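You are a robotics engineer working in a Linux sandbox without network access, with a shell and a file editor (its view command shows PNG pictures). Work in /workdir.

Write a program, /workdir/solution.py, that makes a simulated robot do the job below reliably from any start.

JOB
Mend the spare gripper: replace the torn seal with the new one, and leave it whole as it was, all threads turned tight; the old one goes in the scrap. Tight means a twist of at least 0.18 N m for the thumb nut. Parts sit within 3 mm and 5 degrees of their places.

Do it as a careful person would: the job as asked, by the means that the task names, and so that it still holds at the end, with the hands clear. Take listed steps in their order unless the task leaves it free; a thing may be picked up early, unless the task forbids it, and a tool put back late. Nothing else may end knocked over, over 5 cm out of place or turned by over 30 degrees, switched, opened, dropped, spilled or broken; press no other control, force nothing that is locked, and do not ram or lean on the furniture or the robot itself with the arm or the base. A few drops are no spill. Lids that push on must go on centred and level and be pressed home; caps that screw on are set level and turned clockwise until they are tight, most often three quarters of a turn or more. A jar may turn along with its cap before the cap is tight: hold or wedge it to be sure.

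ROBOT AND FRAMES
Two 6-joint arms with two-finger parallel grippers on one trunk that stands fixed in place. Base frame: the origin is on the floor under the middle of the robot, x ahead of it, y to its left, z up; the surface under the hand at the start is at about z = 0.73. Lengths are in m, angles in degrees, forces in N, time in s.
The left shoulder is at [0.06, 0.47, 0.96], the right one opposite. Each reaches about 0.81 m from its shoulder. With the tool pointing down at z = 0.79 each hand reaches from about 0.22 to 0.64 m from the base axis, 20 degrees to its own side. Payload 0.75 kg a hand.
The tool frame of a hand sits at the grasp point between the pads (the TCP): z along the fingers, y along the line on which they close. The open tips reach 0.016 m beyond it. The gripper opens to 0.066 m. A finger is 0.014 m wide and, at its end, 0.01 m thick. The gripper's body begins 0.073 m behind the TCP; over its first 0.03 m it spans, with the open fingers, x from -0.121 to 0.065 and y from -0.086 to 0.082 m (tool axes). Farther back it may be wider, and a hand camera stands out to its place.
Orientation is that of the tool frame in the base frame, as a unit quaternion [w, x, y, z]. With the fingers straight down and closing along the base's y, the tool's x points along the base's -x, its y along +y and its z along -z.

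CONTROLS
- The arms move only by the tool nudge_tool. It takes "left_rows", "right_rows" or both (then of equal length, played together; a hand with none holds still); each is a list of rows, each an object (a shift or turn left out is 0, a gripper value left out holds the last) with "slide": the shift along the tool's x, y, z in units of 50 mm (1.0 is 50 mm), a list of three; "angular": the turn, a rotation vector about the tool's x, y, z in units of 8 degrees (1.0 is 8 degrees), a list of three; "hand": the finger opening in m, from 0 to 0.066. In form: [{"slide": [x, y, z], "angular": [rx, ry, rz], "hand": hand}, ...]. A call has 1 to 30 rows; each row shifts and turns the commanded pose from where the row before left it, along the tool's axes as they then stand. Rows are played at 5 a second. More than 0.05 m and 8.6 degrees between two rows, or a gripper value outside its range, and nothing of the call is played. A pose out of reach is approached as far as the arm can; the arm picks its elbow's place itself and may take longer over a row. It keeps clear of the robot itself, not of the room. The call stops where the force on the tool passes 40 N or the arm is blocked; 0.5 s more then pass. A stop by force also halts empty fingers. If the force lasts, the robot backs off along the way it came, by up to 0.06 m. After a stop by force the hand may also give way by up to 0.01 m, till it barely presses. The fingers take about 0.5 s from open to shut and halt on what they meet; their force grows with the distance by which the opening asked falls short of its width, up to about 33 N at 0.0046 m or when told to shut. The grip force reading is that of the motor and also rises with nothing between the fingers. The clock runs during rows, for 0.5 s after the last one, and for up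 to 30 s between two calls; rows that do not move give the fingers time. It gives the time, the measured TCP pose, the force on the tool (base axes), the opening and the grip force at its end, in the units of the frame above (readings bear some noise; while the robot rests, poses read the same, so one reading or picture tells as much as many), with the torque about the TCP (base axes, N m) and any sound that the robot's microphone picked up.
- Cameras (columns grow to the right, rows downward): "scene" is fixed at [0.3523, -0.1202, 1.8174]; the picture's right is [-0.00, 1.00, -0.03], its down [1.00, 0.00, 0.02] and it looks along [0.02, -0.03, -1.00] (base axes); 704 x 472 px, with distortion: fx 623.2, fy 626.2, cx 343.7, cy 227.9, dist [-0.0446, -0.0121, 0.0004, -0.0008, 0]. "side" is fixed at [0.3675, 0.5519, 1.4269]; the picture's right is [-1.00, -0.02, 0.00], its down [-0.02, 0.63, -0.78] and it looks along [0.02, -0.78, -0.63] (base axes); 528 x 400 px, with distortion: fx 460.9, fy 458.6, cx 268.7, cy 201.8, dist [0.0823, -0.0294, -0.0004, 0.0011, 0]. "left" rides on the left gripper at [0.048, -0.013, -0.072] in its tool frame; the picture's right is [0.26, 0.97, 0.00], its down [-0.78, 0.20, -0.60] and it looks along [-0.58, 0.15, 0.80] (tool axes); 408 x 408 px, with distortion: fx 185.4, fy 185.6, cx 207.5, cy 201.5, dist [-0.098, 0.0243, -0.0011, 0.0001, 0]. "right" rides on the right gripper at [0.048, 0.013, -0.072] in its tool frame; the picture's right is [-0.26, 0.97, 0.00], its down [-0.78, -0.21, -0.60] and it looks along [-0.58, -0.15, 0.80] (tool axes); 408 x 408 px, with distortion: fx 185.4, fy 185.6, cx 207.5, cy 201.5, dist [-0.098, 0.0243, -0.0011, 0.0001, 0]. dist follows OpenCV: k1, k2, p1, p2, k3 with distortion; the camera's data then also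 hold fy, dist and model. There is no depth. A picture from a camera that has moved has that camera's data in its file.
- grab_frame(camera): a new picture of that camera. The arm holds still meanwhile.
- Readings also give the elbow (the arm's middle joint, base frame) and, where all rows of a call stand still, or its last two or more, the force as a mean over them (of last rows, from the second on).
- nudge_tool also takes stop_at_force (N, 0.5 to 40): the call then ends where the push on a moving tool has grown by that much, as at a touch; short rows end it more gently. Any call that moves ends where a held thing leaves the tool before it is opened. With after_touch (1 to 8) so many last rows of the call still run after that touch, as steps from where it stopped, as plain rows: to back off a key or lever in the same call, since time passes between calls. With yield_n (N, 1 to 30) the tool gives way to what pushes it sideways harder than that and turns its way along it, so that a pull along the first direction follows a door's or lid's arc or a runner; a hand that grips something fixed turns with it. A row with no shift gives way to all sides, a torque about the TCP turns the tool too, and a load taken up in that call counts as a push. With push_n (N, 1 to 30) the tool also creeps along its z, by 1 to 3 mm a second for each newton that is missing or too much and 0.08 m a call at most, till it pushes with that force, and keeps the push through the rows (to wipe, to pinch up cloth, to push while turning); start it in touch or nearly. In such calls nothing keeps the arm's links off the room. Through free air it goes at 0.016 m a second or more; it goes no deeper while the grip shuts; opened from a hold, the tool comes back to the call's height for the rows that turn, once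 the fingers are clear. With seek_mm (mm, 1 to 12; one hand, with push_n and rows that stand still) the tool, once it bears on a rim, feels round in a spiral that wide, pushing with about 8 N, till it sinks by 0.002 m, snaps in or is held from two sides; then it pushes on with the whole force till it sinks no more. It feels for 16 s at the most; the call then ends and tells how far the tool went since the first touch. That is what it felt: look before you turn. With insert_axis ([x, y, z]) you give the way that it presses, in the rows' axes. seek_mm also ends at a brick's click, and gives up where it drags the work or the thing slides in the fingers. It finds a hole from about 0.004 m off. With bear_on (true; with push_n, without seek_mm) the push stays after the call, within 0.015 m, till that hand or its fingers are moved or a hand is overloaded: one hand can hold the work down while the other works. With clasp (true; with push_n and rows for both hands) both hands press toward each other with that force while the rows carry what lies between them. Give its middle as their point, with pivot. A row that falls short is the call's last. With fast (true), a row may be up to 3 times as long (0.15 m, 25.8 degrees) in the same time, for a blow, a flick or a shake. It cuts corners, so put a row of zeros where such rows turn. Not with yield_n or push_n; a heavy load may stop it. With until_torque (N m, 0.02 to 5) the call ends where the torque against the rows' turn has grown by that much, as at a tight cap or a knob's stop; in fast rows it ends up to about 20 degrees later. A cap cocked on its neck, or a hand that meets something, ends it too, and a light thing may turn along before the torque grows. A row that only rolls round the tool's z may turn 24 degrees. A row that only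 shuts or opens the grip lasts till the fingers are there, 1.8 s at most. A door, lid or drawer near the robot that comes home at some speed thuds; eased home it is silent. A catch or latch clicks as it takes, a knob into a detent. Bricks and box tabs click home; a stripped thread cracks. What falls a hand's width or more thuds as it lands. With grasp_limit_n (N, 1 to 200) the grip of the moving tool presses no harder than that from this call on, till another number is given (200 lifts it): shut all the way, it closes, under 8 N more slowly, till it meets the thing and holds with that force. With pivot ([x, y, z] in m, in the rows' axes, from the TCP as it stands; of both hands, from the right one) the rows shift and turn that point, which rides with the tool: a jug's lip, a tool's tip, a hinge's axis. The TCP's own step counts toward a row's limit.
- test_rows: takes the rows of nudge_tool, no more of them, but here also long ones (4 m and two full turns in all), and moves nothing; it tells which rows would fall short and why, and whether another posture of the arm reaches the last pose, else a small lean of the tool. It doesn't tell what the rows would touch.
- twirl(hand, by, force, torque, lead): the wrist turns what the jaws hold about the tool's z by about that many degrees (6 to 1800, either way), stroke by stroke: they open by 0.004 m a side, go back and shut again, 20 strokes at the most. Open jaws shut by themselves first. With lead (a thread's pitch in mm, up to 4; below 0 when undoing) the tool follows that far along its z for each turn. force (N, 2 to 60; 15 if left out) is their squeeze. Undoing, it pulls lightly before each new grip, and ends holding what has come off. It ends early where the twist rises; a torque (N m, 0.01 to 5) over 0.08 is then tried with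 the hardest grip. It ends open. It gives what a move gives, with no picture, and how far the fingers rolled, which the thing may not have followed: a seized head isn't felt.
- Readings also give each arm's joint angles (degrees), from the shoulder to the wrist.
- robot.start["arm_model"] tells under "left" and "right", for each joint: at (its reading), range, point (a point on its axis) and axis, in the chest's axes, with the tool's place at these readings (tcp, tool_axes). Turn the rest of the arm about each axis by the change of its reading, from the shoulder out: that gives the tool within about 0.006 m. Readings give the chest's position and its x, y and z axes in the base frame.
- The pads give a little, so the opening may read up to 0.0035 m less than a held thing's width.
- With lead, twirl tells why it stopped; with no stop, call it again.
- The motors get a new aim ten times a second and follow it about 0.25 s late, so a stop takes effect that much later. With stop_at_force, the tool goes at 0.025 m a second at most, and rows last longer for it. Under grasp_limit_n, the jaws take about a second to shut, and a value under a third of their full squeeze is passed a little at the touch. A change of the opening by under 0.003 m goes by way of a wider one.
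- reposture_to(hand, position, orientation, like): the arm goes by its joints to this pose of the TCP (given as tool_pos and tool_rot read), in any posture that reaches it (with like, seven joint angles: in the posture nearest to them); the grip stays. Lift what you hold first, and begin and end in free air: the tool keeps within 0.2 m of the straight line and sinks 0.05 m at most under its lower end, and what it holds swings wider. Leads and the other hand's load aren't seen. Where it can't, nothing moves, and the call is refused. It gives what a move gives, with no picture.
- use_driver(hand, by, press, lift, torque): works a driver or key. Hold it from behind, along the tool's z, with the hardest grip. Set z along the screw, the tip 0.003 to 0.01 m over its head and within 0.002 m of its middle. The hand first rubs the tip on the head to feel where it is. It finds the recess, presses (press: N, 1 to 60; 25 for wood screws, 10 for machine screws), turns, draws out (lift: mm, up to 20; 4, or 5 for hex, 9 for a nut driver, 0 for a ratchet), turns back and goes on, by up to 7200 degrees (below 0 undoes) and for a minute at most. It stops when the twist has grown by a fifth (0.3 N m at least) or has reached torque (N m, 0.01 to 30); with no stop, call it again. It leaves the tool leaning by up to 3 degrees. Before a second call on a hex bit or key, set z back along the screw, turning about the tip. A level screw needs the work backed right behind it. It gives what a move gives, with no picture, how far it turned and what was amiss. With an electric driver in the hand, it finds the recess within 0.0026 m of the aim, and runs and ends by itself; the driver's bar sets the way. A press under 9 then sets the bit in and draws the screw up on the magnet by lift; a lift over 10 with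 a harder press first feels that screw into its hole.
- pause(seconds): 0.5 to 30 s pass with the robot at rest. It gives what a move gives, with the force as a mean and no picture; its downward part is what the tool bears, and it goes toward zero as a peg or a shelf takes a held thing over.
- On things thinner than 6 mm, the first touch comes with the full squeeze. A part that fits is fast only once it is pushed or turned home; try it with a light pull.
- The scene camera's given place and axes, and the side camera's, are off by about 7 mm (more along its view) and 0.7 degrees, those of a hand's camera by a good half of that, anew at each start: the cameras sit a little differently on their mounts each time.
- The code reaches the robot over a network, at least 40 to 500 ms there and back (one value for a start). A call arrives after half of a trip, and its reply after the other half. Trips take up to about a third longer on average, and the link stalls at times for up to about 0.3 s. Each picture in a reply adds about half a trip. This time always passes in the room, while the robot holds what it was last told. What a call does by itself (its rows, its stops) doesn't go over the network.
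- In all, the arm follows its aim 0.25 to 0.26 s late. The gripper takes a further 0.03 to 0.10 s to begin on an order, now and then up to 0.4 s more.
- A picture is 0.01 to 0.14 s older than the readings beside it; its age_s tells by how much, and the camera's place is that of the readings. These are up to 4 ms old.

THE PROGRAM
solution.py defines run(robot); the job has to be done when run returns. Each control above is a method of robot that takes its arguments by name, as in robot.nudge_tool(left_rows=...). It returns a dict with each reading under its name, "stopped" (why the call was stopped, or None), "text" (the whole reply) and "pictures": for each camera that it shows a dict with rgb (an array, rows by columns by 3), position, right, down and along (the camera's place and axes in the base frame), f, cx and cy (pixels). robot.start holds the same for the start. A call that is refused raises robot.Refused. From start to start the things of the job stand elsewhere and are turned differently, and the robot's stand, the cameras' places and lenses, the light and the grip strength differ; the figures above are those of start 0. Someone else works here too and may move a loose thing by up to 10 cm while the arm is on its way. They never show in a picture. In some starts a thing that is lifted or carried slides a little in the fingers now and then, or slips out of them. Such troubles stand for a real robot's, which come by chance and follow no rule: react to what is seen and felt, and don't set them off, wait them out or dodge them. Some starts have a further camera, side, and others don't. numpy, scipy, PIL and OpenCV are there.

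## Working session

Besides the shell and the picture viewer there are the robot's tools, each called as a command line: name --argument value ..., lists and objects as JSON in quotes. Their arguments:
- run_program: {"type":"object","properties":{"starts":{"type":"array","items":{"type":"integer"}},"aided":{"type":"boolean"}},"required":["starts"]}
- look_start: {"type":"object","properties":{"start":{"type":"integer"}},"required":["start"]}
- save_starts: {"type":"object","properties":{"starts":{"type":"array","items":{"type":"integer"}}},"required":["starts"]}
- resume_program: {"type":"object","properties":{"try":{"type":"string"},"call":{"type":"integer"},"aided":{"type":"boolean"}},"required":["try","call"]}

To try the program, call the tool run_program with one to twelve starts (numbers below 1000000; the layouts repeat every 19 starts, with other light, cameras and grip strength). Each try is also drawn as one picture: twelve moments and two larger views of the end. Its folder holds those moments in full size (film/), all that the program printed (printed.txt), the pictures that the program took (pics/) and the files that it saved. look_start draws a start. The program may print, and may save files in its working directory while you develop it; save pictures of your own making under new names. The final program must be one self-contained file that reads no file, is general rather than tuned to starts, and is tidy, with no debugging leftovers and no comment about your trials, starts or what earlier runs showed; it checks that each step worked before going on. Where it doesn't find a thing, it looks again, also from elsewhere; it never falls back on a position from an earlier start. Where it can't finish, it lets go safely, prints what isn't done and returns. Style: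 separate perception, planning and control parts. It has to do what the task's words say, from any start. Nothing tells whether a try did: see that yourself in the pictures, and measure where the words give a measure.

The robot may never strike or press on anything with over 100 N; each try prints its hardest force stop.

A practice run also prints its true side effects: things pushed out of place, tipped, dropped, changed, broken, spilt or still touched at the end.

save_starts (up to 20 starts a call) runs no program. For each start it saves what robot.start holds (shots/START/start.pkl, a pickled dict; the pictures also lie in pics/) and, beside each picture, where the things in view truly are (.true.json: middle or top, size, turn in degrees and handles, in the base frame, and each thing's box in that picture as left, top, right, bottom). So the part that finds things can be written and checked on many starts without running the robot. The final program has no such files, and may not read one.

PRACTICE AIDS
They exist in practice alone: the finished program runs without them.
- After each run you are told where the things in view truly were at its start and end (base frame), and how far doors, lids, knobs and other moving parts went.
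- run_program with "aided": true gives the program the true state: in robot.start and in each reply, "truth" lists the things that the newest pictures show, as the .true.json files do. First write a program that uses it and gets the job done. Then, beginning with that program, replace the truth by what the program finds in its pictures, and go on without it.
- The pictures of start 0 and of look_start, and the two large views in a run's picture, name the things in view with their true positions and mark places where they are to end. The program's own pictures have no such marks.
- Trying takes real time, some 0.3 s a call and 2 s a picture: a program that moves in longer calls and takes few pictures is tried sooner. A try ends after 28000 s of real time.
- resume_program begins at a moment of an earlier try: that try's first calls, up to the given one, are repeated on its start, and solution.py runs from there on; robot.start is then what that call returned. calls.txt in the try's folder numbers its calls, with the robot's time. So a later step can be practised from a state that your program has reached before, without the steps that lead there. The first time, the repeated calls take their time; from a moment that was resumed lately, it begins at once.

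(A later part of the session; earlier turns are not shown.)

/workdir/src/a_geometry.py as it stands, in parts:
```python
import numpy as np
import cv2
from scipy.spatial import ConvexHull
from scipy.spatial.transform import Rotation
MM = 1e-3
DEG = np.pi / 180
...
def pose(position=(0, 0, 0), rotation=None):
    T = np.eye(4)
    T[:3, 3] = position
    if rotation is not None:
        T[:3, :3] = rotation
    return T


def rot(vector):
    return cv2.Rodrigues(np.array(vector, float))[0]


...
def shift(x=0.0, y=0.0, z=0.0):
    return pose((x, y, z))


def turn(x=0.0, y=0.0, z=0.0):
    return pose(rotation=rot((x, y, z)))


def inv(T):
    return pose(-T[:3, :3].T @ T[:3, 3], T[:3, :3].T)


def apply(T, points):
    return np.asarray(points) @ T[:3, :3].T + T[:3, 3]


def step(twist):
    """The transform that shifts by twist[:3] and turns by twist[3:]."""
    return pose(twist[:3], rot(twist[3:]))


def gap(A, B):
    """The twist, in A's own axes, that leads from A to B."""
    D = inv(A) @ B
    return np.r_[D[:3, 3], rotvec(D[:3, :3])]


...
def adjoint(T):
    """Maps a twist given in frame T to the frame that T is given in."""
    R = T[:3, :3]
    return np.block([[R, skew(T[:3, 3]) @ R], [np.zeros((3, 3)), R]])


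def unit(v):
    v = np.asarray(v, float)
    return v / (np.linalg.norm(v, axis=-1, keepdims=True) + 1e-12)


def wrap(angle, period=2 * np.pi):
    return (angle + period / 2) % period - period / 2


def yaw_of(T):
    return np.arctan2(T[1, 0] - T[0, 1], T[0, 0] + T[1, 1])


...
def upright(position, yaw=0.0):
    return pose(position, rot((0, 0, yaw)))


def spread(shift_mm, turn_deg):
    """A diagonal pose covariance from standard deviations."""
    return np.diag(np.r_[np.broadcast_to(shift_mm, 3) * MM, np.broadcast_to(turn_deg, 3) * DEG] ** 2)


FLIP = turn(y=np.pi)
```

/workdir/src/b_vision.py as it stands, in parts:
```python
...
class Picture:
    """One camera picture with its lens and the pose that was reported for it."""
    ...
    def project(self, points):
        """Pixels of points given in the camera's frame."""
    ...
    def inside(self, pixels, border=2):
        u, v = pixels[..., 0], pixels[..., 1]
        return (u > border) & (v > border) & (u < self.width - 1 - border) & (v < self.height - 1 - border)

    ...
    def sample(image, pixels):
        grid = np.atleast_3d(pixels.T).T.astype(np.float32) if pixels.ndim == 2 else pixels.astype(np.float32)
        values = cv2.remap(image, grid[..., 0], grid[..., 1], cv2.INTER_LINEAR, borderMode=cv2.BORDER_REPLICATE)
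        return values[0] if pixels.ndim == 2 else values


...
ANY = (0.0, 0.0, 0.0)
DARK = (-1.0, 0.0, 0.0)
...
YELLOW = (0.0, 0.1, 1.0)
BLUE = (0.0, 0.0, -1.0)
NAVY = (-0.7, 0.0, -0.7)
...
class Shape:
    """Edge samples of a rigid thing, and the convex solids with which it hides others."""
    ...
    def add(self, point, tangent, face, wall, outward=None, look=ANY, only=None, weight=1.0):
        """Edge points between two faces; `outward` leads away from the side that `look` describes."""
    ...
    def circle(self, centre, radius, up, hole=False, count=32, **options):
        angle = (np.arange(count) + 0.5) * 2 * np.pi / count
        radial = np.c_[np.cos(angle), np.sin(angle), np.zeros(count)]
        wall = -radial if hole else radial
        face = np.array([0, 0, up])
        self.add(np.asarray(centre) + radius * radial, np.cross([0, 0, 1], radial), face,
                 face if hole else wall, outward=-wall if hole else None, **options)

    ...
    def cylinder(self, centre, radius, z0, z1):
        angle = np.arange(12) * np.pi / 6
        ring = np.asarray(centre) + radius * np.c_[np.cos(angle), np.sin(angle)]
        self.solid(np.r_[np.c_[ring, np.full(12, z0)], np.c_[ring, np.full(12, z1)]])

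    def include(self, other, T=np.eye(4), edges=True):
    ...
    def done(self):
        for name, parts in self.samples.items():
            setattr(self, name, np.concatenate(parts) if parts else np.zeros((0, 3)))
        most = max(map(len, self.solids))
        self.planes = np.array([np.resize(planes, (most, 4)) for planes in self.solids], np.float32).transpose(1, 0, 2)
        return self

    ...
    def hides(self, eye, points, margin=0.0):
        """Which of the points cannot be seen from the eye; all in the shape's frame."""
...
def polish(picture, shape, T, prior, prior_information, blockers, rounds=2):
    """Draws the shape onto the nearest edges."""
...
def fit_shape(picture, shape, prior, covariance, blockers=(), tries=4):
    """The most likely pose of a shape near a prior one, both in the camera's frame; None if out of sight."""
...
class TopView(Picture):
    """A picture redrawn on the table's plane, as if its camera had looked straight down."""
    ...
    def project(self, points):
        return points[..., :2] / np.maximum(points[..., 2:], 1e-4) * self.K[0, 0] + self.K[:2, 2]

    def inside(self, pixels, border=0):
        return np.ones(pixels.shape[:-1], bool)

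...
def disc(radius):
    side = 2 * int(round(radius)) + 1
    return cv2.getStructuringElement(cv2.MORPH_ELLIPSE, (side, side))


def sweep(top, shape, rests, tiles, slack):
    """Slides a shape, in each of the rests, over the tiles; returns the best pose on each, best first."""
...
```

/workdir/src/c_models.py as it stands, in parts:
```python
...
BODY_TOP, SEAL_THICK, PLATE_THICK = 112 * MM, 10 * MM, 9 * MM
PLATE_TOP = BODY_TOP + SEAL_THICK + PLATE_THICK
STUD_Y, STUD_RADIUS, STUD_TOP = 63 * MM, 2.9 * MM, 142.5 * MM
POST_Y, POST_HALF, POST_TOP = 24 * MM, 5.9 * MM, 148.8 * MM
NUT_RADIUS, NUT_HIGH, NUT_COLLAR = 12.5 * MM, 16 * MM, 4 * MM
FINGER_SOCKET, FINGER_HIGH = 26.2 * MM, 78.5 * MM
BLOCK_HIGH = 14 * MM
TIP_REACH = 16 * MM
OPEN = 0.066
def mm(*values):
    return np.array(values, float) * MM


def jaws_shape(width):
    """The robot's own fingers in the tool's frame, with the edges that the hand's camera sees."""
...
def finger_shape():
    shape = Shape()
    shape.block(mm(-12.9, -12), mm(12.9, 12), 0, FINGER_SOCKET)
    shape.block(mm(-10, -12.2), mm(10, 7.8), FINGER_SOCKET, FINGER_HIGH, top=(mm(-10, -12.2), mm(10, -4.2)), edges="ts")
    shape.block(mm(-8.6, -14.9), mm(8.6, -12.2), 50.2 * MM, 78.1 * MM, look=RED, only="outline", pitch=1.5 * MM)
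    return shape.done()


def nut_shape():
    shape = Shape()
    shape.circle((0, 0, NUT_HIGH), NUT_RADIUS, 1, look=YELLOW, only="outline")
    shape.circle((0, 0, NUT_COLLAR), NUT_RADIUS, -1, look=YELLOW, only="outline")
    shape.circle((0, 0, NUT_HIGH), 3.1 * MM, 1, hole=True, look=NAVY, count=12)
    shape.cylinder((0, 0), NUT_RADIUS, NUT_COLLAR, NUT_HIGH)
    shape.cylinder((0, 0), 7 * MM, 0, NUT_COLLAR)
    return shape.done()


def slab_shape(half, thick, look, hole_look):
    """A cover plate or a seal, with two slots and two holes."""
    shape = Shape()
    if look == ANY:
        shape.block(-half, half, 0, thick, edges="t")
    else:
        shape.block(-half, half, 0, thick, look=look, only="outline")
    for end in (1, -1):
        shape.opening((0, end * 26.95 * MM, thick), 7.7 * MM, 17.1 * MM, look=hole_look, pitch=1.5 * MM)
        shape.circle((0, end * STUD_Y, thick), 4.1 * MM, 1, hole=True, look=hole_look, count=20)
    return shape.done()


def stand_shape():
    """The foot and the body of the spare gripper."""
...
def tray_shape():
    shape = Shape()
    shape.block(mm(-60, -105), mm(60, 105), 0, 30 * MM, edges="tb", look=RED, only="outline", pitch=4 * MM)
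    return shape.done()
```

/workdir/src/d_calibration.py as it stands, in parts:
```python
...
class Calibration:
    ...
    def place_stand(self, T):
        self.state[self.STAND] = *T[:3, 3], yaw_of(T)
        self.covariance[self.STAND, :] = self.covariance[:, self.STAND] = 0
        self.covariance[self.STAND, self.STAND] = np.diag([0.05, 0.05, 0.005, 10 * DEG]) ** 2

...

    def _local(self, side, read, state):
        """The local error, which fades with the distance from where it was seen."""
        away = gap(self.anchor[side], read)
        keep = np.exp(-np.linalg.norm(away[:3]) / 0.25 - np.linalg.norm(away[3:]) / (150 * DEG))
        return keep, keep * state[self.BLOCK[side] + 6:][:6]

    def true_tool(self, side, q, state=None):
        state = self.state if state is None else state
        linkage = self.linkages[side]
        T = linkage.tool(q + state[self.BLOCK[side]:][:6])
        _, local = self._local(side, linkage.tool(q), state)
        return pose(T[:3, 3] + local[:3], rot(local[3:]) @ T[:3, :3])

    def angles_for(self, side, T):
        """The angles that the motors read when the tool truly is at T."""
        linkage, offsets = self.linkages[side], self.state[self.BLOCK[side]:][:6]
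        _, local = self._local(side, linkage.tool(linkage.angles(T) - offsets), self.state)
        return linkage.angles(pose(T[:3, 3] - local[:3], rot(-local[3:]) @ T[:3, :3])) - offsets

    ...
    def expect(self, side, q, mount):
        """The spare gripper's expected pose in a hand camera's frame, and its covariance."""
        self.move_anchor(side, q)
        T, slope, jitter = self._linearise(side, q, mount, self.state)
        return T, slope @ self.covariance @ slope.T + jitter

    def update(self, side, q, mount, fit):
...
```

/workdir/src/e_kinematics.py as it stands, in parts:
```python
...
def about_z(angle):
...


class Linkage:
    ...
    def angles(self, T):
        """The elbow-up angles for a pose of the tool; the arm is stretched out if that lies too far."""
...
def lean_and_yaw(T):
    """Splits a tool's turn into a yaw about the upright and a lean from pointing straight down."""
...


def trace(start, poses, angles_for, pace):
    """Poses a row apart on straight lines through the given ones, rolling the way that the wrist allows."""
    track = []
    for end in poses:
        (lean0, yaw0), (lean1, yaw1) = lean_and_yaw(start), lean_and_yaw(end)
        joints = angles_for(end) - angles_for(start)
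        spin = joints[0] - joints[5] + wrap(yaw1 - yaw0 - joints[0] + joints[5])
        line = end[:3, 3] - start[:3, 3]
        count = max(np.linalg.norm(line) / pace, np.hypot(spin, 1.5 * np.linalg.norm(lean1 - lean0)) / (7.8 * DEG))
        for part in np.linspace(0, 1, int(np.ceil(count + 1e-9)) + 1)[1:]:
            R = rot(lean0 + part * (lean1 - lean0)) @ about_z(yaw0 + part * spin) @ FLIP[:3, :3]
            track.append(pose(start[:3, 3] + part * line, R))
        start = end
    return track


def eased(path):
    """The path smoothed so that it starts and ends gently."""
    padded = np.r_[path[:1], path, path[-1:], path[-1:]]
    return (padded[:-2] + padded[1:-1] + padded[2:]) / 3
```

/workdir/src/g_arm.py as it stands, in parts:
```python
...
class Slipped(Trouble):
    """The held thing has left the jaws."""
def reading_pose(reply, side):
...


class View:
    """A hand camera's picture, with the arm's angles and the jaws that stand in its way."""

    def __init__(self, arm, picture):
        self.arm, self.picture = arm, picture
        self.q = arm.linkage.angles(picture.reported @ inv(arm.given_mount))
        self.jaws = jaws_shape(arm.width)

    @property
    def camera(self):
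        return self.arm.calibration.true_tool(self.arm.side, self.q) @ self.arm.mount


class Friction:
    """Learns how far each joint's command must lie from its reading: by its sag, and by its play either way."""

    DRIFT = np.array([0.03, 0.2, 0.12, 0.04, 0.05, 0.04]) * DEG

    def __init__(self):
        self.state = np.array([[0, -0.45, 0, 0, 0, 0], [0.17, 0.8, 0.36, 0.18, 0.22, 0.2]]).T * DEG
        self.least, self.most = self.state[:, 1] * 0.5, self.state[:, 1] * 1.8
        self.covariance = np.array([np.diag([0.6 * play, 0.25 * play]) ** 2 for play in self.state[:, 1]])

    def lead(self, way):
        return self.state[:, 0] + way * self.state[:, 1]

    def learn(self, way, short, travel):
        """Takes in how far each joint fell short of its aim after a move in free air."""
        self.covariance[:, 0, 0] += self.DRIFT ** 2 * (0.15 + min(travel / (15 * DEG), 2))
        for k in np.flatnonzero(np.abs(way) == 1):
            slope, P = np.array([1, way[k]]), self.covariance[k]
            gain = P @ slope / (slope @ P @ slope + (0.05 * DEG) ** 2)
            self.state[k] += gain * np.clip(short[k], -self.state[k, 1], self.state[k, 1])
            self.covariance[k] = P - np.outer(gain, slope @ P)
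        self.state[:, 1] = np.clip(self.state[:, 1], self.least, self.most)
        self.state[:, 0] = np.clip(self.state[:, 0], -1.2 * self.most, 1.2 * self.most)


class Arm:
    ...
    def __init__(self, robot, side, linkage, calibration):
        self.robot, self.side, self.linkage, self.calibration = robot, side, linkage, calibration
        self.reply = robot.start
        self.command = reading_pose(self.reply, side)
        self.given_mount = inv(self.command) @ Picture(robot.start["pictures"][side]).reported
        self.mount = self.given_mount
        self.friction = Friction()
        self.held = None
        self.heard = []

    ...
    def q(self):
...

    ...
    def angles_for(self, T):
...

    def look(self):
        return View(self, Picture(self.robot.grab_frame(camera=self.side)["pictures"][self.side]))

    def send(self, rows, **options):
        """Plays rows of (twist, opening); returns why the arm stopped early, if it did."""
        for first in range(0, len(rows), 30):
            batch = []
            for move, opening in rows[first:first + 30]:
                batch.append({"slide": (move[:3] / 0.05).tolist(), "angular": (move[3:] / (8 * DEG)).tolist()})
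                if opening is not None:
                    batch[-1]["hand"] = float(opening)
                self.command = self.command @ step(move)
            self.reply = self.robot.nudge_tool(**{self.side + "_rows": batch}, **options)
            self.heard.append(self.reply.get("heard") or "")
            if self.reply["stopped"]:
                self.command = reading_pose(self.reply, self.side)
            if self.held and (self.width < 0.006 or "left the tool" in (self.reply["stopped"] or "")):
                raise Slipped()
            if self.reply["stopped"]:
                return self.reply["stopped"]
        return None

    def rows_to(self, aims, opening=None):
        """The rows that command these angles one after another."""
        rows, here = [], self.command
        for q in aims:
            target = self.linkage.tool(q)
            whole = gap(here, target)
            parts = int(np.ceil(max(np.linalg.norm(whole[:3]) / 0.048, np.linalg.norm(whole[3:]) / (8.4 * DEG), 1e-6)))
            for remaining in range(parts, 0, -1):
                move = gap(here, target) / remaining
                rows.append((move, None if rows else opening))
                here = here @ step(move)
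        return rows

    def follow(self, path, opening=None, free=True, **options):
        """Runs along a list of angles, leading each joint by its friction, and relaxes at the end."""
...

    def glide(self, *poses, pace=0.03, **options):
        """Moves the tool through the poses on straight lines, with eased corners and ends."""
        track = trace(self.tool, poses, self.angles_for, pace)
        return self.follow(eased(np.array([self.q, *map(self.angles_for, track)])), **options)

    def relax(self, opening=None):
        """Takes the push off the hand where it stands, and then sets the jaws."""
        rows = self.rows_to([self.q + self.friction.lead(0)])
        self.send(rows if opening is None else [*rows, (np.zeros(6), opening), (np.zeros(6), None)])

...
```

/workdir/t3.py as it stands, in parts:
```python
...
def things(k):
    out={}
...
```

```bash
cd /workdir; python3 - <<'E'
s=open('src/c_models.py').read()
old=s[s.index("def nut_shape():"):s.index("def slab_shape(")]
new='''def nut_shape():
    shape = Shape()
    for height, up in ((NUT_HIGH, 1), (NUT_COLLAR, -1)):
        shape.circle((0, 0, height), NUT_RADIUS, up, look=YELLOW, only="outline")
    for height, up in ((NUT_HIGH, 1), (0, -1)):
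        shape.circle((0, 0, height), 3.1 * MM, up, hole=True, look=NAVY, count=12)
    shape.circle((0, 0, 0), NUT_NECK, -1, count=20)
    shape.cylinder((0, 0), NUT_RADIUS, NUT_COLLAR, NUT_HIGH)
    shape.cylinder((0, 0), NUT_NECK, 0, NUT_COLLAR)
    return shape.done()


'''
s=s.replace(old,new)
s=s.replace("NUT_RADIUS, NUT_HIGH, NUT_COLLAR = 12.5 * MM, 16 * MM, 4 * MM","NUT_RADIUS, NUT_HIGH, NUT_NECK, NUT_COLLAR, NUT_TRAVEL = 12.5 * MM, 16 * MM, 7 * MM, 4 * MM, 6.2 * MM")
s=s.replace("BLOCK_HIGH = 14 * MM\n","BLOCK_HIGH, TRAY_FLOOR = 14 * MM, 3.5 * MM\nTABLE = 0.73\n")
s+='''

def box(half_x, half_y, z0, z1, centre=(0, 0)):
    return np.array([[centre[0] + i * half_x, centre[1] + j * half_y, z] for i in (-1, 1) for j in (-1, 1)
                     for z in (z0, z1)])


def lattice(xs, ys, zs):
    return np.stack(np.meshgrid(xs, ys, zs, indexing="ij"), -1).reshape(-1, 3)


def is_blue(lab):
    return lab[..., 2] < -26


def is_olive(lab):
    return (lab[..., 2] > 11) & (lab[..., 1] < 0)


def is_brass(lab):
    return (lab[..., 2] > 15) & (np.abs(lab[..., 1] - 4) < 14)


def is_red(lab):
    return lab[..., 1] > 22


def is_pale(lab):
    return (np.hypot(lab[..., 1], lab[..., 2]) < 15) & (lab[..., 0] > 22)


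class Kind:
    """A sort of thing: its shape, its colour at some points, its symmetry and the ways in which it can lie."""

    def __init__(self, shape, colour, skin, symmetry, falls=(), leans=(), body=None):
        self.shape, self.colour, self.skin, self.symmetry = shape, colour, skin, symmetry
        self.body = body or shape.corners
        self.hull = np.concatenate(self.body)
        self.middle = (self.hull.min(0) + self.hull.max(0)) / 2
        self.radius = np.linalg.norm((self.hull - self.middle)[:, :2], axis=1).max()
        self.alike = [turn(z=2 * np.pi * k / symmetry) for k in range(symmetry)]
        self.rests = [self.resting(angles) for angles in [(0, 0), *falls]]
        self.leans = [self.resting(angles) for angles in leans]

    def resting(self, angles):
        """The pose that is turned so about x and y, has its middle over the origin and touches the ground."""
        T = turn(*np.array(angles) * DEG)
        return shift(*-apply(T, self.middle)[:2], -apply(T, self.hull)[:, 2].min()) @ T

    def yaws(self, rest, level=False):
        """Turns about the upright that look different, in steps fine enough for a sweep."""
        even = self.symmetry if abs(rest[2, 2]) > 0.999 else 1
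        stride = min(15 * DEG, 8 * MM / np.linalg.norm(apply(rest, self.hull)[:, :2], axis=1).max())
        return [turn(z=yaw) @ rest for yaw in np.arange(-np.pi / even, np.pi / even, stride) * (even < 12)][
            :1 if even >= 12 else None]


SLAB_LEANS = [(14, 0), (28, 0), (45, 0), (62, 0), (0, 25), (0, 50), (0, 75), (12, 25), (12, -25)]
SLAB_SKIN = lattice(mm(-18, 18), mm(-66, -44, -22, 0, 22, 44, 66), [PLATE_THICK])
PLATE = Kind(slab_shape(mm(27.8, 77.7), PLATE_THICK, ANY, DARK), is_pale, SLAB_SKIN, 2, leans=SLAB_LEANS)
NEW_SEAL = Kind(slab_shape(mm(27, 77), SEAL_THICK, BLUE, YELLOW), is_blue, SLAB_SKIN, 2, leans=SLAB_LEANS)
TORN_SEAL = Kind(slab_shape(mm(27, 77), SEAL_THICK, YELLOW, ANY), is_olive, SLAB_SKIN, 2, leans=SLAB_LEANS)
NUT = Kind(nut_shape(), is_brass, lattice(mm(-6, 6), mm(-6, 6), mm(7, 13)), 12, falls=[(90, 0), (180, 0)],
           leans=[(155, 0), (25, 0)])
FINGER = Kind(finger_shape(), is_pale, lattice(mm(-7, 7), mm(0), mm(8, 20, 36)), 1,
              falls=[(0, 90), (0, -90), (87, 0), (-90, 0)], leans=[(-107, 0)])
TRAY = Kind(tray_shape(), is_red, lattice(mm(-45, 45), mm(-90, -30, 30, 90), [TRAY_FLOOR]), 2,
            body=[box(1.5 * MM, 105 * MM, 0, 30 * MM, mm(x, 0)) for x in (-58.5, 58.5)] +
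                 [box(60 * MM, 1.5 * MM, 0, 30 * MM, mm(0, y)) for y in (-103.5, 103.5)])
BLOCK = [box(17 * MM, 60 * MM, 0, BLOCK_HIGH)]
STAND = stand_shape()
'''
s=s.replace('''    def yaws(self, rest, level=False):
        """Turns about the upright that look different, in steps fine enough for a sweep."""
        even = self.symmetry if abs(rest[2, 2]) > 0.999 else 1
        stride = min(15 * DEG, 8 * MM / np.linalg.norm(apply(rest, self.hull)[:, :2], axis=1).max())
        return [turn(z=yaw) @ rest for yaw in np.arange(-np.pi / even, np.pi / even, stride) * (even < 12)][
            :1 if even >= 12 else None]
''','''    def turned(self, rest):
        """The rest at each turn about the upright that looks different, in steps fine enough for a sweep."""
        period = 2 * np.pi / (self.symmetry if abs(rest[2, 2]) > 0.999 else 1)
        stride = min(15 * DEG, 9 * MM / np.linalg.norm(apply(rest, self.hull)[:, :2], axis=1).max())
        return [turn(z=yaw) @ rest for yaw in np.arange(-period / 2, period / 2, stride)]
''')
open('src/c_models.py','w').write(s)
E
cat > src/d_world.py <<'E'


# ----------------------------------------------------------------------------
# Perception: what lies where on the bench
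# ----------------------------------------------------------------------------

CELL = TopView.CELL
MAP_LOW, MAP_HIGH = np.array([0.1, -0.8]), np.array([0.8, 0.8])
MAP_SHAPE = tuple(np.ceil((MAP_HIGH - MAP_LOW) / CELL - 1e-6).astype(int))


def cells(points):
    """Rows and columns of the bench's map under the points."""
    index = np.round((points[..., :2] - MAP_LOW) / CELL).astype(int)
    return np.clip(index[..., 0], 0, MAP_SHAPE[0] - 1), np.clip(index[..., 1], 0, MAP_SHAPE[1] - 1)


def paint(image, pixels, value, margin):
    """Fills the hull of the pixels, grown by the margin."""
    hull = cv2.convexHull(np.round(np.clip(pixels, -3000, 3000)).astype(np.int32))
    cv2.fillConvexPoly(image, hull, value)
    cv2.polylines(image, [hull], True, value, max(1, round(2 * margin / CELL)))


class Thing:
    """A loose thing or a part of the spare gripper. Its pose is None while it is on its seat or not known."""

    def __init__(self, name, kind, seat=None, seated=False):
        self.name, self.kind, self.seat = name, kind, seat
        self.seated = self.fast = seated
        self.pose = self.last_seen = self.spot = None


class Bench:
    """The spare gripper, the loose things and the bare table between them."""

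    def __init__(self, calibration):
        self.calibration = calibration
        ends = (1, -1)
        self.fingers = [Thing("finger", FINGER, upright((0, end * POST_Y, PLATE_TOP + MM), (end < 0) * np.pi), True)
                        for end in ends]
        self.nuts = [Thing("thumb nut", NUT, shift(0, end * STUD_Y, PLATE_TOP), True) for end in ends]
        self.plate = Thing("cover plate", PLATE, shift(z=BODY_TOP + SEAL_THICK), True)
        self.torn = Thing("torn seal", TORN_SEAL, shift(z=BODY_TOP), True)
        self.seal = Thing("new seal", NEW_SEAL, shift(z=BODY_TOP))
        self.tray = Thing("scrap tray", TRAY)
        self.things = [*self.fingers, *self.nuts, self.plate, self.torn, self.seal, self.tray]
        self.block = None
        self.bare = np.zeros(MAP_SHAPE, bool)
        self.covered = np.zeros(MAP_SHAPE, bool)

    @property
    def stand(self):
        return self.calibration.stand()

    @property
    def level(self):
        return self.stand[2, 3]

    def seat_of(self, thing):
        """Where a part sits on the spare gripper; a nut that is not screwed down sits on the stud's tip."""
        return shift(z=NUT_TRAVEL * (thing.kind is NUT and not thing.fast)) @ thing.seat

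    def where(self, thing):
        return self.stand @ self.seat_of(thing) if thing.seated else thing.pose

    def assembly(self, without=None):
        """The shape of the spare gripper as it is now."""
        shape = Shape().include(STAND)
        for thing in self.things:
            if thing.seated and thing is not without:
                shape.include(thing.kind.shape, self.seat_of(thing))
        return shape.done()

    def solids(self, without=None):
        """The corners, in the base frame, of each convex piece of what is known to stand on the table."""
        placed = [(self.stand, STAND.corners), (self.block, BLOCK)]
        placed += [(self.where(thing), thing.kind.body) for thing in self.things if thing is not without]
        return [apply(T, corners) for T, body in placed if T is not None for corners in body]

    def add_view(self, top):
        """Notes where a picture shows the bare table, and where it shows something that is not known."""
        light, colour = top.lab[..., 0], np.hypot(top.lab[..., 1], top.lab[..., 2])
        steep = np.sqrt(np.sum(top.dx ** 2 + top.dy ** 2, 2))
        near = top.valid & (top.grain < 4.5 * MM)
        known = np.zeros(MAP_SHAPE, np.uint8)
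        tray = self.tray.pose
        for corners in self.solids() + ([] if tray is None else [apply(tray, TRAY.hull)]):
            paint(known, top.project(apply(inv(top.camera), corners)), 1, 12 * MM)
        robot = cv2.dilate(cv2.morphologyEx(np.uint8(light < 36), cv2.MORPH_OPEN, disc(3)), disc(5))
        plain = cv2.erode(np.uint8(near & (light > 40) & (colour < 9) & (steep < 1.6)), disc(2))
        _, labels, stats, _ = cv2.connectedComponentsWithStats(cv2.morphologyEx(plain, cv2.MORPH_OPEN, disc(7)))
        wide = stats[:, cv2.CC_STAT_AREA] * CELL ** 2 > 0.09 ** 2
        bare = cv2.dilate(np.uint8(wide[labels] & (labels > 0)), disc(2)) > 0
        self.bare |= bare
        self.covered |= cv2.erode(np.uint8(near), disc(3)).astype(bool) & ~bare & (known == 0) & (robot == 0)

    def strange_heights(self):
        """Heights for whatever else covers the table, taken to rise steeply from where the bare table ends."""
        strange = cv2.morphologyEx(np.uint8(self.covered & ~self.bare), cv2.MORPH_OPEN, disc(8))
        strange = cv2.morphologyEx(strange, cv2.MORPH_CLOSE, disc(25)) & ~self.bare
        depth = cv2.distanceTransform(cv2.dilate(strange, disc(3)), cv2.DIST_L2, 5) * CELL
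        return np.minimum(2.2 * depth, 0.28)
E
cat > src/f_planning.py <<'E'


# ----------------------------------------------------------------------------
# Planning: grasps, places and routes that keep clear of everything
# ----------------------------------------------------------------------------

PLATFORM = box(0.2, 0.8, 0, 0.885, (-0.007, 0))
WRIST = np.concatenate([
    lattice(mm(*range(-45, 41, 12)), mm(*range(-88, 89, 11)), mm(-69)),
    lattice(mm(*range(-125, -45, 11)), mm(*range(-30, 31, 12)), mm(-69)),
    lattice(mm(46, 58, 70), mm(*range(-30, 31, 12)), mm(-62)),
    lattice(mm(-125, 70), mm(-30, -10, 10, 30), mm(-85, -105, -125)),
    lattice(mm(-45, -15, 15, 40), mm(-88, 88), mm(-85, -105)),
    lattice(mm(-45, 0, 45), mm(-45, 0, 45), mm(-140, -170, -200, -230))])


def hand_points(opening):
    """Points all over the hand, in the tool's frame."""
    jaws = []
    for z in np.arange(16, -70, -7):
        low, high, thick = (np.interp(-z, [-16, 15, 33, 60], values)
                            for values in ([-7, -13, -19, -28], [8, 14.5, 18, 22], [10, 15, 24, 36]))
        across = opening / 2 + np.linspace(0, thick, 3) * MM
        jaws.append(lattice(np.linspace(low, high, 3) * MM, np.r_[across, -across], [z * MM]))
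    return np.concatenate([*jaws, WRIST])


def thing_points(kind):
    """Points all over the box round a thing, in its own frame."""
    low, high = kind.hull.min(0), kind.hull.max(0)
    return lattice(*(np.linspace(a, b, 2 + int((b - a) / (11 * MM))) for a, b in zip(low, high)))


class Terrain:
    """How high everything on the bench reaches over each cell of the map, with a margin all round."""

    def __init__(self, bench, without=None, margin=4 * MM):
        self.level = bench.level
        self.height = bench.strange_heights()
        known = np.zeros(MAP_SHAPE, np.float32)
        if bench.tray.pose is not None:
            paint(known, np.stack(cells(apply(bench.tray.pose, TRAY.hull))[::-1], 1), TRAY_FLOOR, 0)
        for corners in sorted([PLATFORM, *bench.solids(without)], key=lambda corners: corners[:, 2].max()):
            paint(known, np.stack(cells(corners)[::-1], 1), corners[:, 2].max() - self.level + 0.75 * margin, margin)
        self.height = np.maximum(self.height, known)
        self.empty = cv2.distanceTransform(np.uint8(bench.bare & (self.height == 0)), cv2.DIST_L2, 5) * CELL

    def clearance(self, T, points):
        points = apply(T, points)
        return (points[:, 2] - self.level - self.height[cells(points)]).min()


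class Grasp:
    """A pose of the tool in a thing's frame. It may be taken `spare` less deep; `ready` ones suit the seat."""

    def __init__(self, centre, closing, lean, depth, spare, width, cost, ready):
        approach = rot(np.array(closing) * lean * DEG) @ (0, 0, -1)
        self.T = pose(centre + (depth - TIP_REACH) * approach, np.c_[np.cross(closing, approach), closing, approach])
        self.spare, self.width, self.cost, self.ready = spare, width, cost, ready
        self.opening = min(OPEN, width + 20 * MM)


def slab_grasps(kind):
    width, thick = np.ptp(kind.hull, axis=0)[[0, 2]]
    return [Grasp(mm(0, along, 0), (side, 0, 0), lean, depth, depth + thick - 5 * MM, width,
                  0.004 * abs(along) + 0.005 * abs(lean) - 8 * depth, abs(along) <= 20 and abs(lean) <= 20)
            for along in (0, 10, -10, 20, -20, 35, -35, 50, -50, 64, -64) for lean in range(-50, 51, 10)
            for depth in mm(3.5, 3.5 if kind is PLATE else 9) for side in (1, -1)]


def nut_grasps():
    return [Grasp(mm(0, 0, 10), (1, 0, 0), lean, 9.5 * MM, 7 * MM, 24.5 * MM, 0.1 * (lean != 0), lean == 0)
            for lean in (0, 20, -20, 35, -35, 42, -42, 50, -50, 130, -130, 138, -138, 145, -145)]


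def finger_grasps():
    grasps = []
    for side in (1, -1):
        for lean in (0, 20, -20, 35, -35, 42, -42, 50, -50):
            cost = 0.1 * (lean != 0) + 0.25 * (side > 0) * (lean == 0)
            grasps.append(Grasp(mm(0, -3, 42), (side, 0, 0), lean, 8 * MM, 7 * MM, 19.5 * MM, cost, lean == 0))
            for closing, width in (((side, 0, 0), 25.5 * MM), ((0, side, 0), 24 * MM)):
                grasps.append(Grasp(mm(0, 0, 18), closing, lean, 5 * MM, 6 * MM, width, 0.4, False))
    return grasps


GRASPS = {kind: sorted(grasps, key=lambda grasp: grasp.cost) for kind, grasps in [
    (NUT, nut_grasps()), (FINGER, finger_grasps()),
    *((kind, slab_grasps(kind)) for kind in (PLATE, NEW_SEAL, TORN_SEAL))]}


class Hold:
    """How a hand holds a thing, or is going to: T is the thing's pose in the tool's frame."""

    def __init__(self, thing, grasp, T):
        self.thing, self.grasp, self.T = thing, grasp, T


class Plan:
    """Which arm takes the thing with the tool where, and at which pose the thing is let go."""

    def __init__(self, arm, hold, tool, goal, cost):
        self.arm, self.hold, self.tool, self.goal, self.cost = arm, hold, tool, goal, cost


def backed(T, distance):
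    return T @ shift(z=-distance)


def hover_height(hold):
    """How far back from a grasp the finger tips are clear of the thing."""
    return min(TIP_REACH - apply(hold.T, hold.thing.kind.hull)[:, 2].min() + 30 * MM, 70 * MM)


def strain(arm, T):
    """A cost for how near a pose comes to the arm's limits; infinite beyond them."""
    room = arm.linkage.room(arm.linkage.angles(T) - arm.calibration.offsets(arm.side))
    return np.inf if room < 3 * DEG else 0.12 * max(0.0, 1 - room / (20 * DEG))


def roll_of(arm, T):
    return arm.linkage.angles(T)[5]


def feasible_grasps(arm, thing, place, terrain, ready_only=False):
    """The grasps that this arm can make on a thing at this place, as (cost, tool pose, hold), cheapest first."""
    clouds = {}
    for grasp in GRASPS[thing.kind]:
        for alike in thing.kind.alike if thing.kind is NUT else [np.eye(4)]:
            T = place @ alike @ grasp.T
            if T[2, 2] > -np.cos(56 * DEG) or abs(T[2, 1]) > np.sin(40 * DEG) or (ready_only and not grasp.ready):
                continue
            cost = grasp.cost + max(strain(arm, T), strain(arm, backed(T, 45 * MM)))
            if cost == np.inf:
                continue
            points = clouds.setdefault(grasp.opening, hand_points(grasp.opening))
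            short = max(0.0, 0.5 * MM - terrain.clearance(T, points)) / -T[2, 2]
            T = backed(T, short)
            if short <= grasp.spare and all(terrain.clearance(backed(T, back), points) > 0 for back in mm(0, 20, 40)):
                yield cost + 8 * short, T, Hold(thing, grasp, inv(T) @ place @ alike)


def best_goal(arm, hold, start, goals, terrain, bound=np.inf):
    """The cheapest of the goals (cost, pose, test) at which the hand can let the thing go, and its cost."""
    best, back = None, inv(hold.T)
    points = hand_points(min(OPEN, hold.grasp.width + 10 * MM))
    for cost, goal, test in goals:
        if cost >= bound:
            break
        T = goal @ back
        if T[2, 2] > -np.cos(56 * DEG):
            continue
        cost += max(strain(arm, T), strain(arm, backed(T, 45 * MM))) + 0.04 * abs(roll_of(arm, T) - roll_of(arm, start))
        if cost < bound:
            short = max(0.0, -terrain.clearance(T, points))
            T = shift(z=short) @ T
            if short < 4.5 * MM and terrain.clearance(backed(T, 30 * MM), points) > 0 and (test is None or test(goal)):
                best, bound = shift(z=short) @ goal, cost
    return best, bound


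def plan_transfer(arm, thing, place, goals, terrain, ready_only=False):
    """The cheapest pair of a grasp and a goal, or None."""
    plan = None
    for cost, T, hold in feasible_grasps(arm, thing, place, terrain, ready_only):
        bound = plan.cost if plan else np.inf
        if not goals or hold.grasp.cost + goals[0][0] >= bound:
            break
        cost += 0.02 * abs(roll_of(arm, T) - arm.q[5])
        goal, rest = best_goal(arm, hold, T, goals, terrain, bound - cost)
        if goal is not None:
            plan = Plan(arm, hold, T, goal, cost + rest)
    return plan


def seat_goals(bench, thing):
    return [(0.0, bench.stand @ bench.seat_of(thing) @ alike, None) for alike in thing.kind.alike]


def tray_goals(bench):
    """Poses for a seal in the tray: flat in its middle if the hand has room there."""
    goals = [(0.01 * abs(x) + 0.003 * abs(y) + 0.02 * abs(tilt),
              bench.tray.pose @ shift(x * MM, y * MM, TRAY_FLOOR) @ TORN_SEAL.resting((0, tilt)) @ alike, None)
             for x in (0, 5, -5) for y in (0, 14, -14) for tilt in (0, 8, -8, 16, -16, 24, -24)
             for alike in TORN_SEAL.alike]
    return sorted(goals, key=lambda goal: goal[0])


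def distance_to_lane(points, start, end):
    lane = end - start
    part = np.clip(np.sum((points - start) * lane, -1) / (np.sum(lane * lane, -1) + 1e-9), 0, 1)
    return np.linalg.norm(points - start - part[..., None] * lane, axis=-1)


def table_goals(bench, thing, worker, terrain, rest, near):
    """Poses on the bare table from which the worker can take the thing again, out of the way of other things."""
    kind, home = thing.kind, bench.stand[:2, 3]
    spots = lattice(np.arange(MAP_LOW[0], MAP_HIGH[0], 0.015), np.arange(MAP_LOW[1], MAP_HIGH[1], 0.015), [0])[:, :2]
    room = terrain.empty[cells(spots)]
    usable = (room > 30 * MM) & (np.linalg.norm(spots - worker.linkage.shoulder[:2], axis=1) < 0.6)
    spots, room = spots[usable], room[usable]
    cost = 0.5 * (np.linalg.norm(spots - home, axis=1) + np.linalg.norm(spots - near[:2], axis=1))
    cost += 3 * np.maximum(60 * MM - room, 0) + 3 * np.maximum(0.17 - np.linalg.norm(spots - home, axis=1), 0)
    for other in bench.things:
        place = other.spot if other.seated else other.pose
        if other is thing or place is None:
            continue
        wide, there = max(kind.radius, other.kind.radius), place[:2, 3]
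        away = np.minimum(distance_to_lane(spots, home, there), distance_to_lane(there, home, spots))
        cost += (4 if FINGER in (kind, other.kind) else 2) * np.maximum(min(wide, 0.08) + 45 * MM - away, 0)
        cost += 10 * np.maximum(kind.radius + min(other.kind.radius, 0.08) + 20 * MM -
                                np.linalg.norm(spots - there, axis=1), 0) * other.seated
    footprint = thing_points(kind)

    def roomy(goal):
        return terrain.empty[cells(apply(goal, footprint))].min() > 12 * MM and (
            rest[2, 2] < 0.9 or any(grasp[0] < 0.2 for grasp in islice(
                feasible_grasps(worker, thing, goal, terrain, ready_only=True), 4)))

    turns = [turn(z=yaw * DEG) @ rest for yaw in range(0, 360, 15 if kind.radius > 0.05 else 30)]
    return [(cost[k], shift(*spots[k], bench.level) @ T, roomy) for k in np.argsort(cost)[:160] for T in turns]


def route(arm, goal, terrain, points, margin=18 * MM):
    """Poses that lead to the goal as low as they can, drawn taut over whatever is in the way."""
    track = [arm.tool, *trace(arm.tool, goal, arm.angles_for, 12 * MM)]
    ceiling = max(track[0][2, 3], goal[2, 3], terrain.level + 0.3)
    heights = [min(T[2, 3] + max(0.0, margin - terrain.clearance(T, points)), ceiling) for T in track]
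    poses, here = [], 0
    while True:
        poses.append(shift(z=heights[here] - track[here][2, 3]) @ track[here])
        if here == len(track) - 1:
            return poses
        slopes = (np.array(heights[here + 1:]) - heights[here]) / np.arange(1, len(track) - here)
        here += 1 + np.flatnonzero(slopes > slopes.max() - 0.1 * MM)[-1]


def viewpoints(arm, target, height, terrain):
    """Poses from which the hand's camera has a point in sight, each from another side."""
    outward = target[:2] - arm.linkage.shoulder[:2]
    points, poses = hand_points(OPEN), []
    for yaw in np.array([0, 90, -90]) * DEG + np.clip(np.arctan2(outward[1], outward[0]), -20 * DEG, 20 * DEG):
        for back in np.arange(0, 0.26, 0.03):
            T = upright((*(target[:2] - back * unit(outward)), terrain.level + height), yaw) @ FLIP
            T = shift(z=np.clip(30 * MM - terrain.clearance(T, points), 0, 0.33 - height)) @ T
            if strain(arm, T) < 0.06 and terrain.clearance(T, points) > 20 * MM and (not poses or back < 0.1):
                poses.append(T)
                break
    return poses
E
python3 - <<'E'
s=open('/workdir/src/a_geometry.py').read()
s=s.replace("import numpy as np\nimport cv2\n","from itertools import islice\n\nimport cv2\nimport numpy as np\n")
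open('/workdir/src/a_geometry.py','w').write(s)
s=open('/workdir/src/e_kinematics.py').read()
old=s[s.index("def trace("):s.index("def eased(")]
new='''def trace(start, end, angles_for, pace):
    """Poses a row apart on the straight line to the end, rolling the way that the wrist allows."""
    (lean0, yaw0), (lean1, yaw1) = lean_and_yaw(start), lean_and_yaw(end)
    joints = angles_for(end) - angles_for(start)
    spin = joints[0] - joints[5] + wrap(yaw1 - yaw0 - joints[0] + joints[5])
    line = end[:3, 3] - start[:3, 3]
    count = max(np.linalg.norm(line) / pace, np.hypot(spin, 1.5 * np.linalg.norm(lean1 - lean0)) / (7.8 * DEG))
    return [pose(start[:3, 3] + part * line, rot(lean0 + part * (lean1 - lean0)) @ about_z(yaw0 + part * spin)) @ FLIP
            for part in np.linspace(0, 1, int(np.ceil(count + 1e-9)) + 1)[1:]]


'''
s=s.replace(old,new)
open('/workdir/src/e_kinematics.py','w').write(s)
s=open('/workdir/src/d_calibration.py').read()
s=s.replace('''    def _local(self, side''','''    def offsets(self, side):
        return self.state[self.BLOCK[side]:][:6]

    def _local(self, side''').replace("linkage, offsets = self.linkages[side], self.state[self.BLOCK[side]:][:6]","linkage, offsets = self.linkages[side], self.offsets(side)")
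open('/workdir/src/d_calibration.py','w').write(s)
s=open('/workdir/src/g_arm.py').read()
old=s[s.index("    def glide(self"):s.index("    def relax(")]
new='''    def glide(self, *legs, **options):
        """Moves the tool along straight legs, each a pose and a pace per row, with eased corners and ends."""
        track = [self.tool]
        for T, pace in legs:
            track += trace(track[-1], T, self.angles_for, pace)
        return self.follow(eased(np.array([self.q, *map(self.angles_for, track[1:])])), **options)

'''
s=s.replace(old,new)
old=s[s.index("    def send(self"):s.index("    def rows_to(")]
new='''    def send(self, rows, **options):
        """Plays rows of (twist, opening); returns why the arm stopped early, if it did."""
        for first in range(0, len(rows), 30):
            batch, command = [], self.command
            for move, opening in rows[first:first + 30]:
                batch.append({"slide": (move[:3] / 0.05).tolist(), "angular": (move[3:] / (8 * DEG)).tolist()})
                if opening is not None:
                    batch[-1]["hand"] = float(opening)
                command = command @ step(move)
            self.reply = self.robot.nudge_tool(**{self.side + "_rows": batch}, **options)
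            stopped = self.reply["stopped"]
            self.command = reading_pose(self.reply, self.side) if stopped else command
            self.heard += " " + str(self.reply.get("heard") or "")
            if self.held and (self.width < 6 * MM or "left the tool" in (stopped or "")):
                raise Slipped(f"the {self.held.thing.name} slipped out of the jaws")
            if stopped:
                return stopped
        return None

'''
s=s.replace(old,new).replace("self.heard = []",'self.heard = ""\n        self.sightings = 0')
old=s[s.index("class View:"):s.index("class Friction:")]
s=s.replace(old,'')
open('/workdir/src/g_arm.py','w').write(s)
E
cat > src/d_zeyes.py <<'E'


# ----------------------------------------------------------------------------
# Perception: reading the hands' pictures
# ----------------------------------------------------------------------------

class View:
    """A hand camera's picture, with the arm's angles and the jaws that stand in its way."""

    def __init__(self, arm, data):
        self.arm, self.picture = arm, Picture(data)
        self.q = arm.linkage.angles(self.picture.reported @ inv(arm.given_mount))
        self.jaws = jaws_shape(arm.width)

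    @property
    def camera(self):
        return self.arm.calibration.true_tool(self.arm.side, self.q) @ self.arm.mount

    def top(self, level, low=MAP_LOW, high=MAP_HIGH):
        return TopView(self.picture, self.camera, level, low, high)

    def hand(self, with_load=True):
        """What of the hand and its load is in the way, for fit_shape."""
        tool, held = inv(self.arm.mount), self.arm.held
        return [(self.jaws, tool, 1.5 * MM)] + ([(held.thing.kind.shape, tool @ held.T, 2 * MM)] if held and with_load else [])


def refit(picture, shape, T, covariance, blockers, rounds=2):
    """Fits a shape in rounds of shrinking doubt."""
    fit = None
    for k in range(rounds):
        fit = fit_shape(picture, shape, T, covariance / 3 ** k, blockers)
        if fit is None:
            return None
        T = fit.T
    return fit


def about(point, covariance):
    """A pose covariance whose turns are about a point."""
    return adjoint(shift(*point)) @ covariance @ adjoint(shift(*point)).T


def fit_mount(arm, views):
    """Where the hand's camera truly sits, from the outline of the jaws in its pictures."""
    given = arm.given_mount
    covariance = adjoint(given) @ spread(3.5, 0.3) @ adjoint(given).T
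    twists = []
    for view in views:
        first = fit_shape(view.picture, view.jaws, inv(given), covariance)
        fit = polish(view.picture, view.jaws, first.T, inv(given), np.linalg.inv(covariance), ())
        if fit.match > 0.8:
            twists.append(gap(inv(given), fit.T))
    return inv(inv(given) @ step(np.median(twists, 0))) if twists else given


def tiles_round(centre, radius, level, half=40 * MM):
    steps = np.arange(-np.ceil(radius / half / 2 - 0.5), radius / half / 2 + 0.5) * 2 * half
    return [((centre[0] + x, centre[1] + y, level), half) for x in steps for y in steps
            if np.hypot(x, y) < radius + half and MAP_LOW[0] + 0.05 < centre[0] + x < MAP_HIGH[0]]


def coloured_tiles(top, tiles, colour, height, reach):
    """The tiles near which the picture has the colour, for something that high over them."""
    pixels = np.argwhere(colour(top.lab) & top.valid)[::3, ::-1]
    kept = []
    for centre, half in tiles:
        middle = apply(inv(top.camera), np.add(centre, (0, 0, height)))
        size = (half + reach) * top.K[0, 0] / max(middle[2], 0.02)
        if np.sum(np.abs(pixels - top.project(middle)).max(1) < size) > 6:
            kept.append((centre, half))
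    return kept


def distinct(poses, middle, count):
    """The first few poses that differ from each other."""
    kept = []
    for T in poses:
        if len(kept) < count and all(np.linalg.norm(apply(T, middle) - apply(other, middle)) > 12 * MM or
                                     np.abs(np.abs(np.diag(T.T @ other)[:3]) - 1).max() > 0.05 or
                                     T[:3, 2] @ other[:3, 2] < 0 for other in kept):
            kept.append(T)
    return kept


class Eyes:
    """Keeps the bench and the arms' calibration up to date from the hands' pictures."""

    GOOD = 0.6

    def __init__(self, bench):
        self.bench, self.calibration = bench, bench.calibration
        self.found_stand = False

    def sight_stand(self, view, without=None):
        """Takes the spare gripper as a landmark, if the picture shows it well."""
        arm, shape = view.arm, self.bench.assembly(without)
        if not arm.sightings:
            fit = self.sweep_for_stand(view, shape)
        else:
            T, covariance = self.calibration.expect(arm.side, view.q, arm.mount)
            fit = refit(view.picture, shape, T, covariance, view.hand(), 1 + (arm.sightings < 4))
        if fit is None or fit.match < self.GOOD or fit.count < (70 if arm.sightings else 200):
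            return False
        if not self.found_stand:
            T = view.camera @ fit.T
            self.calibration.place_stand(upright((*T[:2, 3], TABLE), yaw_of(T)))
            self.found_stand = True
        self.calibration.update(arm.side, view.q, arm.mount, fit)
        arm.sightings += 1
        return True

    def sweep_for_stand(self, view, shape):
        if self.found_stand:
            tiles = tiles_round(self.bench.stand[:2, 3], 0.08, TABLE)
            yaws = yaw_of(self.bench.stand) + np.arange(-12, 13, 6) * DEG
        else:
            tiles, yaws = tiles_round(view.camera[:2, 3], 0.36, TABLE), np.arange(-90, 90, 6) * DEG
        top = view.top(TABLE)
        tiles = coloured_tiles(top, tiles, is_brass if self.bench.nuts[0].seated else is_pale, PLATE_TOP, STUD_Y)
        poses = sweep(top, shape, [turn(z=yaw) for yaw in yaws], tiles, 3 * MM)
        covariance = about((0, 0, PLATE_TOP), spread((7, 7, 12), 4))
        fits = [refit(view.picture, shape, inv(view.camera) @ T, covariance, view.hand())
                for T in distinct(poses, (0, 0, 0), 4)]
        return max(filter(None, fits), key=lambda fit: fit.score, default=None)

    def blockers(self, view, thing):
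        back = inv(view.camera)
        others = [(other.kind.shape, back @ other.pose, -1 * MM) for other in self.bench.things
                  if other is not thing and other.pose is not None and other.kind is not TRAY]
        return [*view.hand(), (self.bench.assembly(thing), back @ self.bench.stand, -1 * MM), *others]

    def believable(self, view, kind, fit, blockers):
        """Whether enough of a thing's edges were found, and its colour lies between them."""
        if fit is None or fit.match < self.GOOD or fit.count < min(0.2 * len(kind.shape.point), 70):
            return False
        seen = apply(fit.T, kind.skin)
        seen = seen[view.picture.inside(view.picture.project(seen))]
        for shape, place, margin in blockers:
            seen = seen[~shape.hides(inv(place)[:3, 3], apply(inv(place), seen), margin)]
        return len(seen) > 1 and kind.colour(view.picture.sample(view.picture.lab, view.picture.project(seen))).mean() > 0.5

    def best_of(self, view, thing, poses, covariance):
        """The thing's pose, fitted from whichever of the poses the picture bears out best, or None."""
        blockers, kind = self.blockers(view, thing), thing.kind
        fits = [refit(view.picture, kind.shape, inv(view.camera) @ T, about(kind.middle, covariance), blockers)
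                for T in poses]
        twins = [self.bench.where(other) for other in self.bench.things if other.kind is kind and other is not thing]
        fits = [fit for fit in fits if self.believable(view, kind, fit, blockers) and not any(
            T is not None and np.linalg.norm(apply(view.camera @ fit.T, kind.middle) - apply(T, kind.middle)) < 18 * MM
            for T in twins)]
        if not fits:
            return None
        return tidied(kind, view.camera @ max(fits, key=lambda fit: fit.score).T)

    def locate(self, view, thing, doubt=4):
        """The pose of a thing that lies within a few millimetres of where it is thought to be, or None."""
        return self.best_of(view, thing, [self.bench.where(thing)], spread(doubt, (1.5, 1.5, doubt)))

    def search(self, view, thing, centre, radius, leaning=False):
        """The pose of a thing that lies anywhere within the radius, on the table or on the spare gripper, or None."""
        bench, kind = self.bench, thing.kind
        reach = radius + 0.22
        top = view.top(bench.level, np.maximum(centre[:2] - reach, MAP_LOW - 0.1), centre[:2] + reach)
        tiles = tiles_round(centre, radius, bench.level + (7 * MM if kind is NEW_SEAL else 0))
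        if thing.last_seen is not None and kind is not TRAY:
            heights = [POST_TOP] if kind.radius > 0.05 else [PLATE_TOP]
            tiles += [(apply(bench.stand, (0, y, z)), 36 * MM) for y in (-40 * MM, 40 * MM) for z in heights]
        tiles = coloured_tiles(top, tiles, kind.colour, 10 * MM, 10 * MM)
        poses = [] if thing.seat is None else [bench.stand @ bench.seat_of(thing)]
        for rest in kind.rests + (kind.leans if leaning else []):
            poses += distinct(sweep(top, kind.shape, kind.turned(rest), tiles, 3 * MM), kind.middle,
                              4 if rest is kind.rests[0] else 2)
        return self.best_of(view, thing, poses, spread((4, 4, 7), 8 if leaning else 4))

    def check_hold(self, view):
        """Finds how the held thing sits between the jaws."""
        arm, hold = view.arm, view.arm.held
        kind = hold.thing.kind
        for covariance in (spread((1.5, 1.5, 3), 1.5), spread((4, 4, 6), 7)):
            fit = refit(view.picture, kind.shape, inv(arm.mount) @ hold.T, covariance, view.hand(False), 1)
            if fit and fit.match > self.GOOD:
                T = arm.mount @ fit.T
                straight = kind is NUT and T[:3, 2] @ hold.T[:3, 2] > np.cos(5 * DEG)
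                hold.T = pose(T[:3, 3], hold.T[:3, :3]) if straight else T
                return True
        return False


def tidied(kind, T):
    """A nut's pose, turned about its own axis so that its x is level; other poses as they are."""
    if kind is not NUT:
        return T
    axis = T[:3, 2]
    if abs(axis[2]) > np.cos(8 * DEG):
        axis = np.array([0, 0, np.sign(axis[2])])
    across = unit(np.cross((0, 0, 1), axis)) if abs(axis[2]) < 1 else np.array([1.0, 0, 0])
    R = np.c_[across, np.cross(axis, across), axis]
    return pose(apply(T, NUT.middle) - R @ NUT.middle, R)
E
python3 - <<'E'
s=open('/workdir/src/g_arm.py').read()
s=s.replace('return View(self, Picture(self.robot.grab_frame(camera=self.side)["pictures"][self.side]))','return View(self, self.robot.grab_frame(camera=self.side)["pictures"][self.side])')
open('/workdir/src/g_arm.py','w').write(s)
E
python3 -c "
from dev import *
print(len(WRIST),len(hand_points(.066)),[len(g) for g in GRASPS.values()],MAP_SHAPE,[len(k.shape.point) for k in (PLATE,NUT,FINGER,TRAY)])"
```

```text
278 512 [15, 54, 484, 484, 484] (np.int64(350), np.int64(800)) [340, 108, 354, 328]
```

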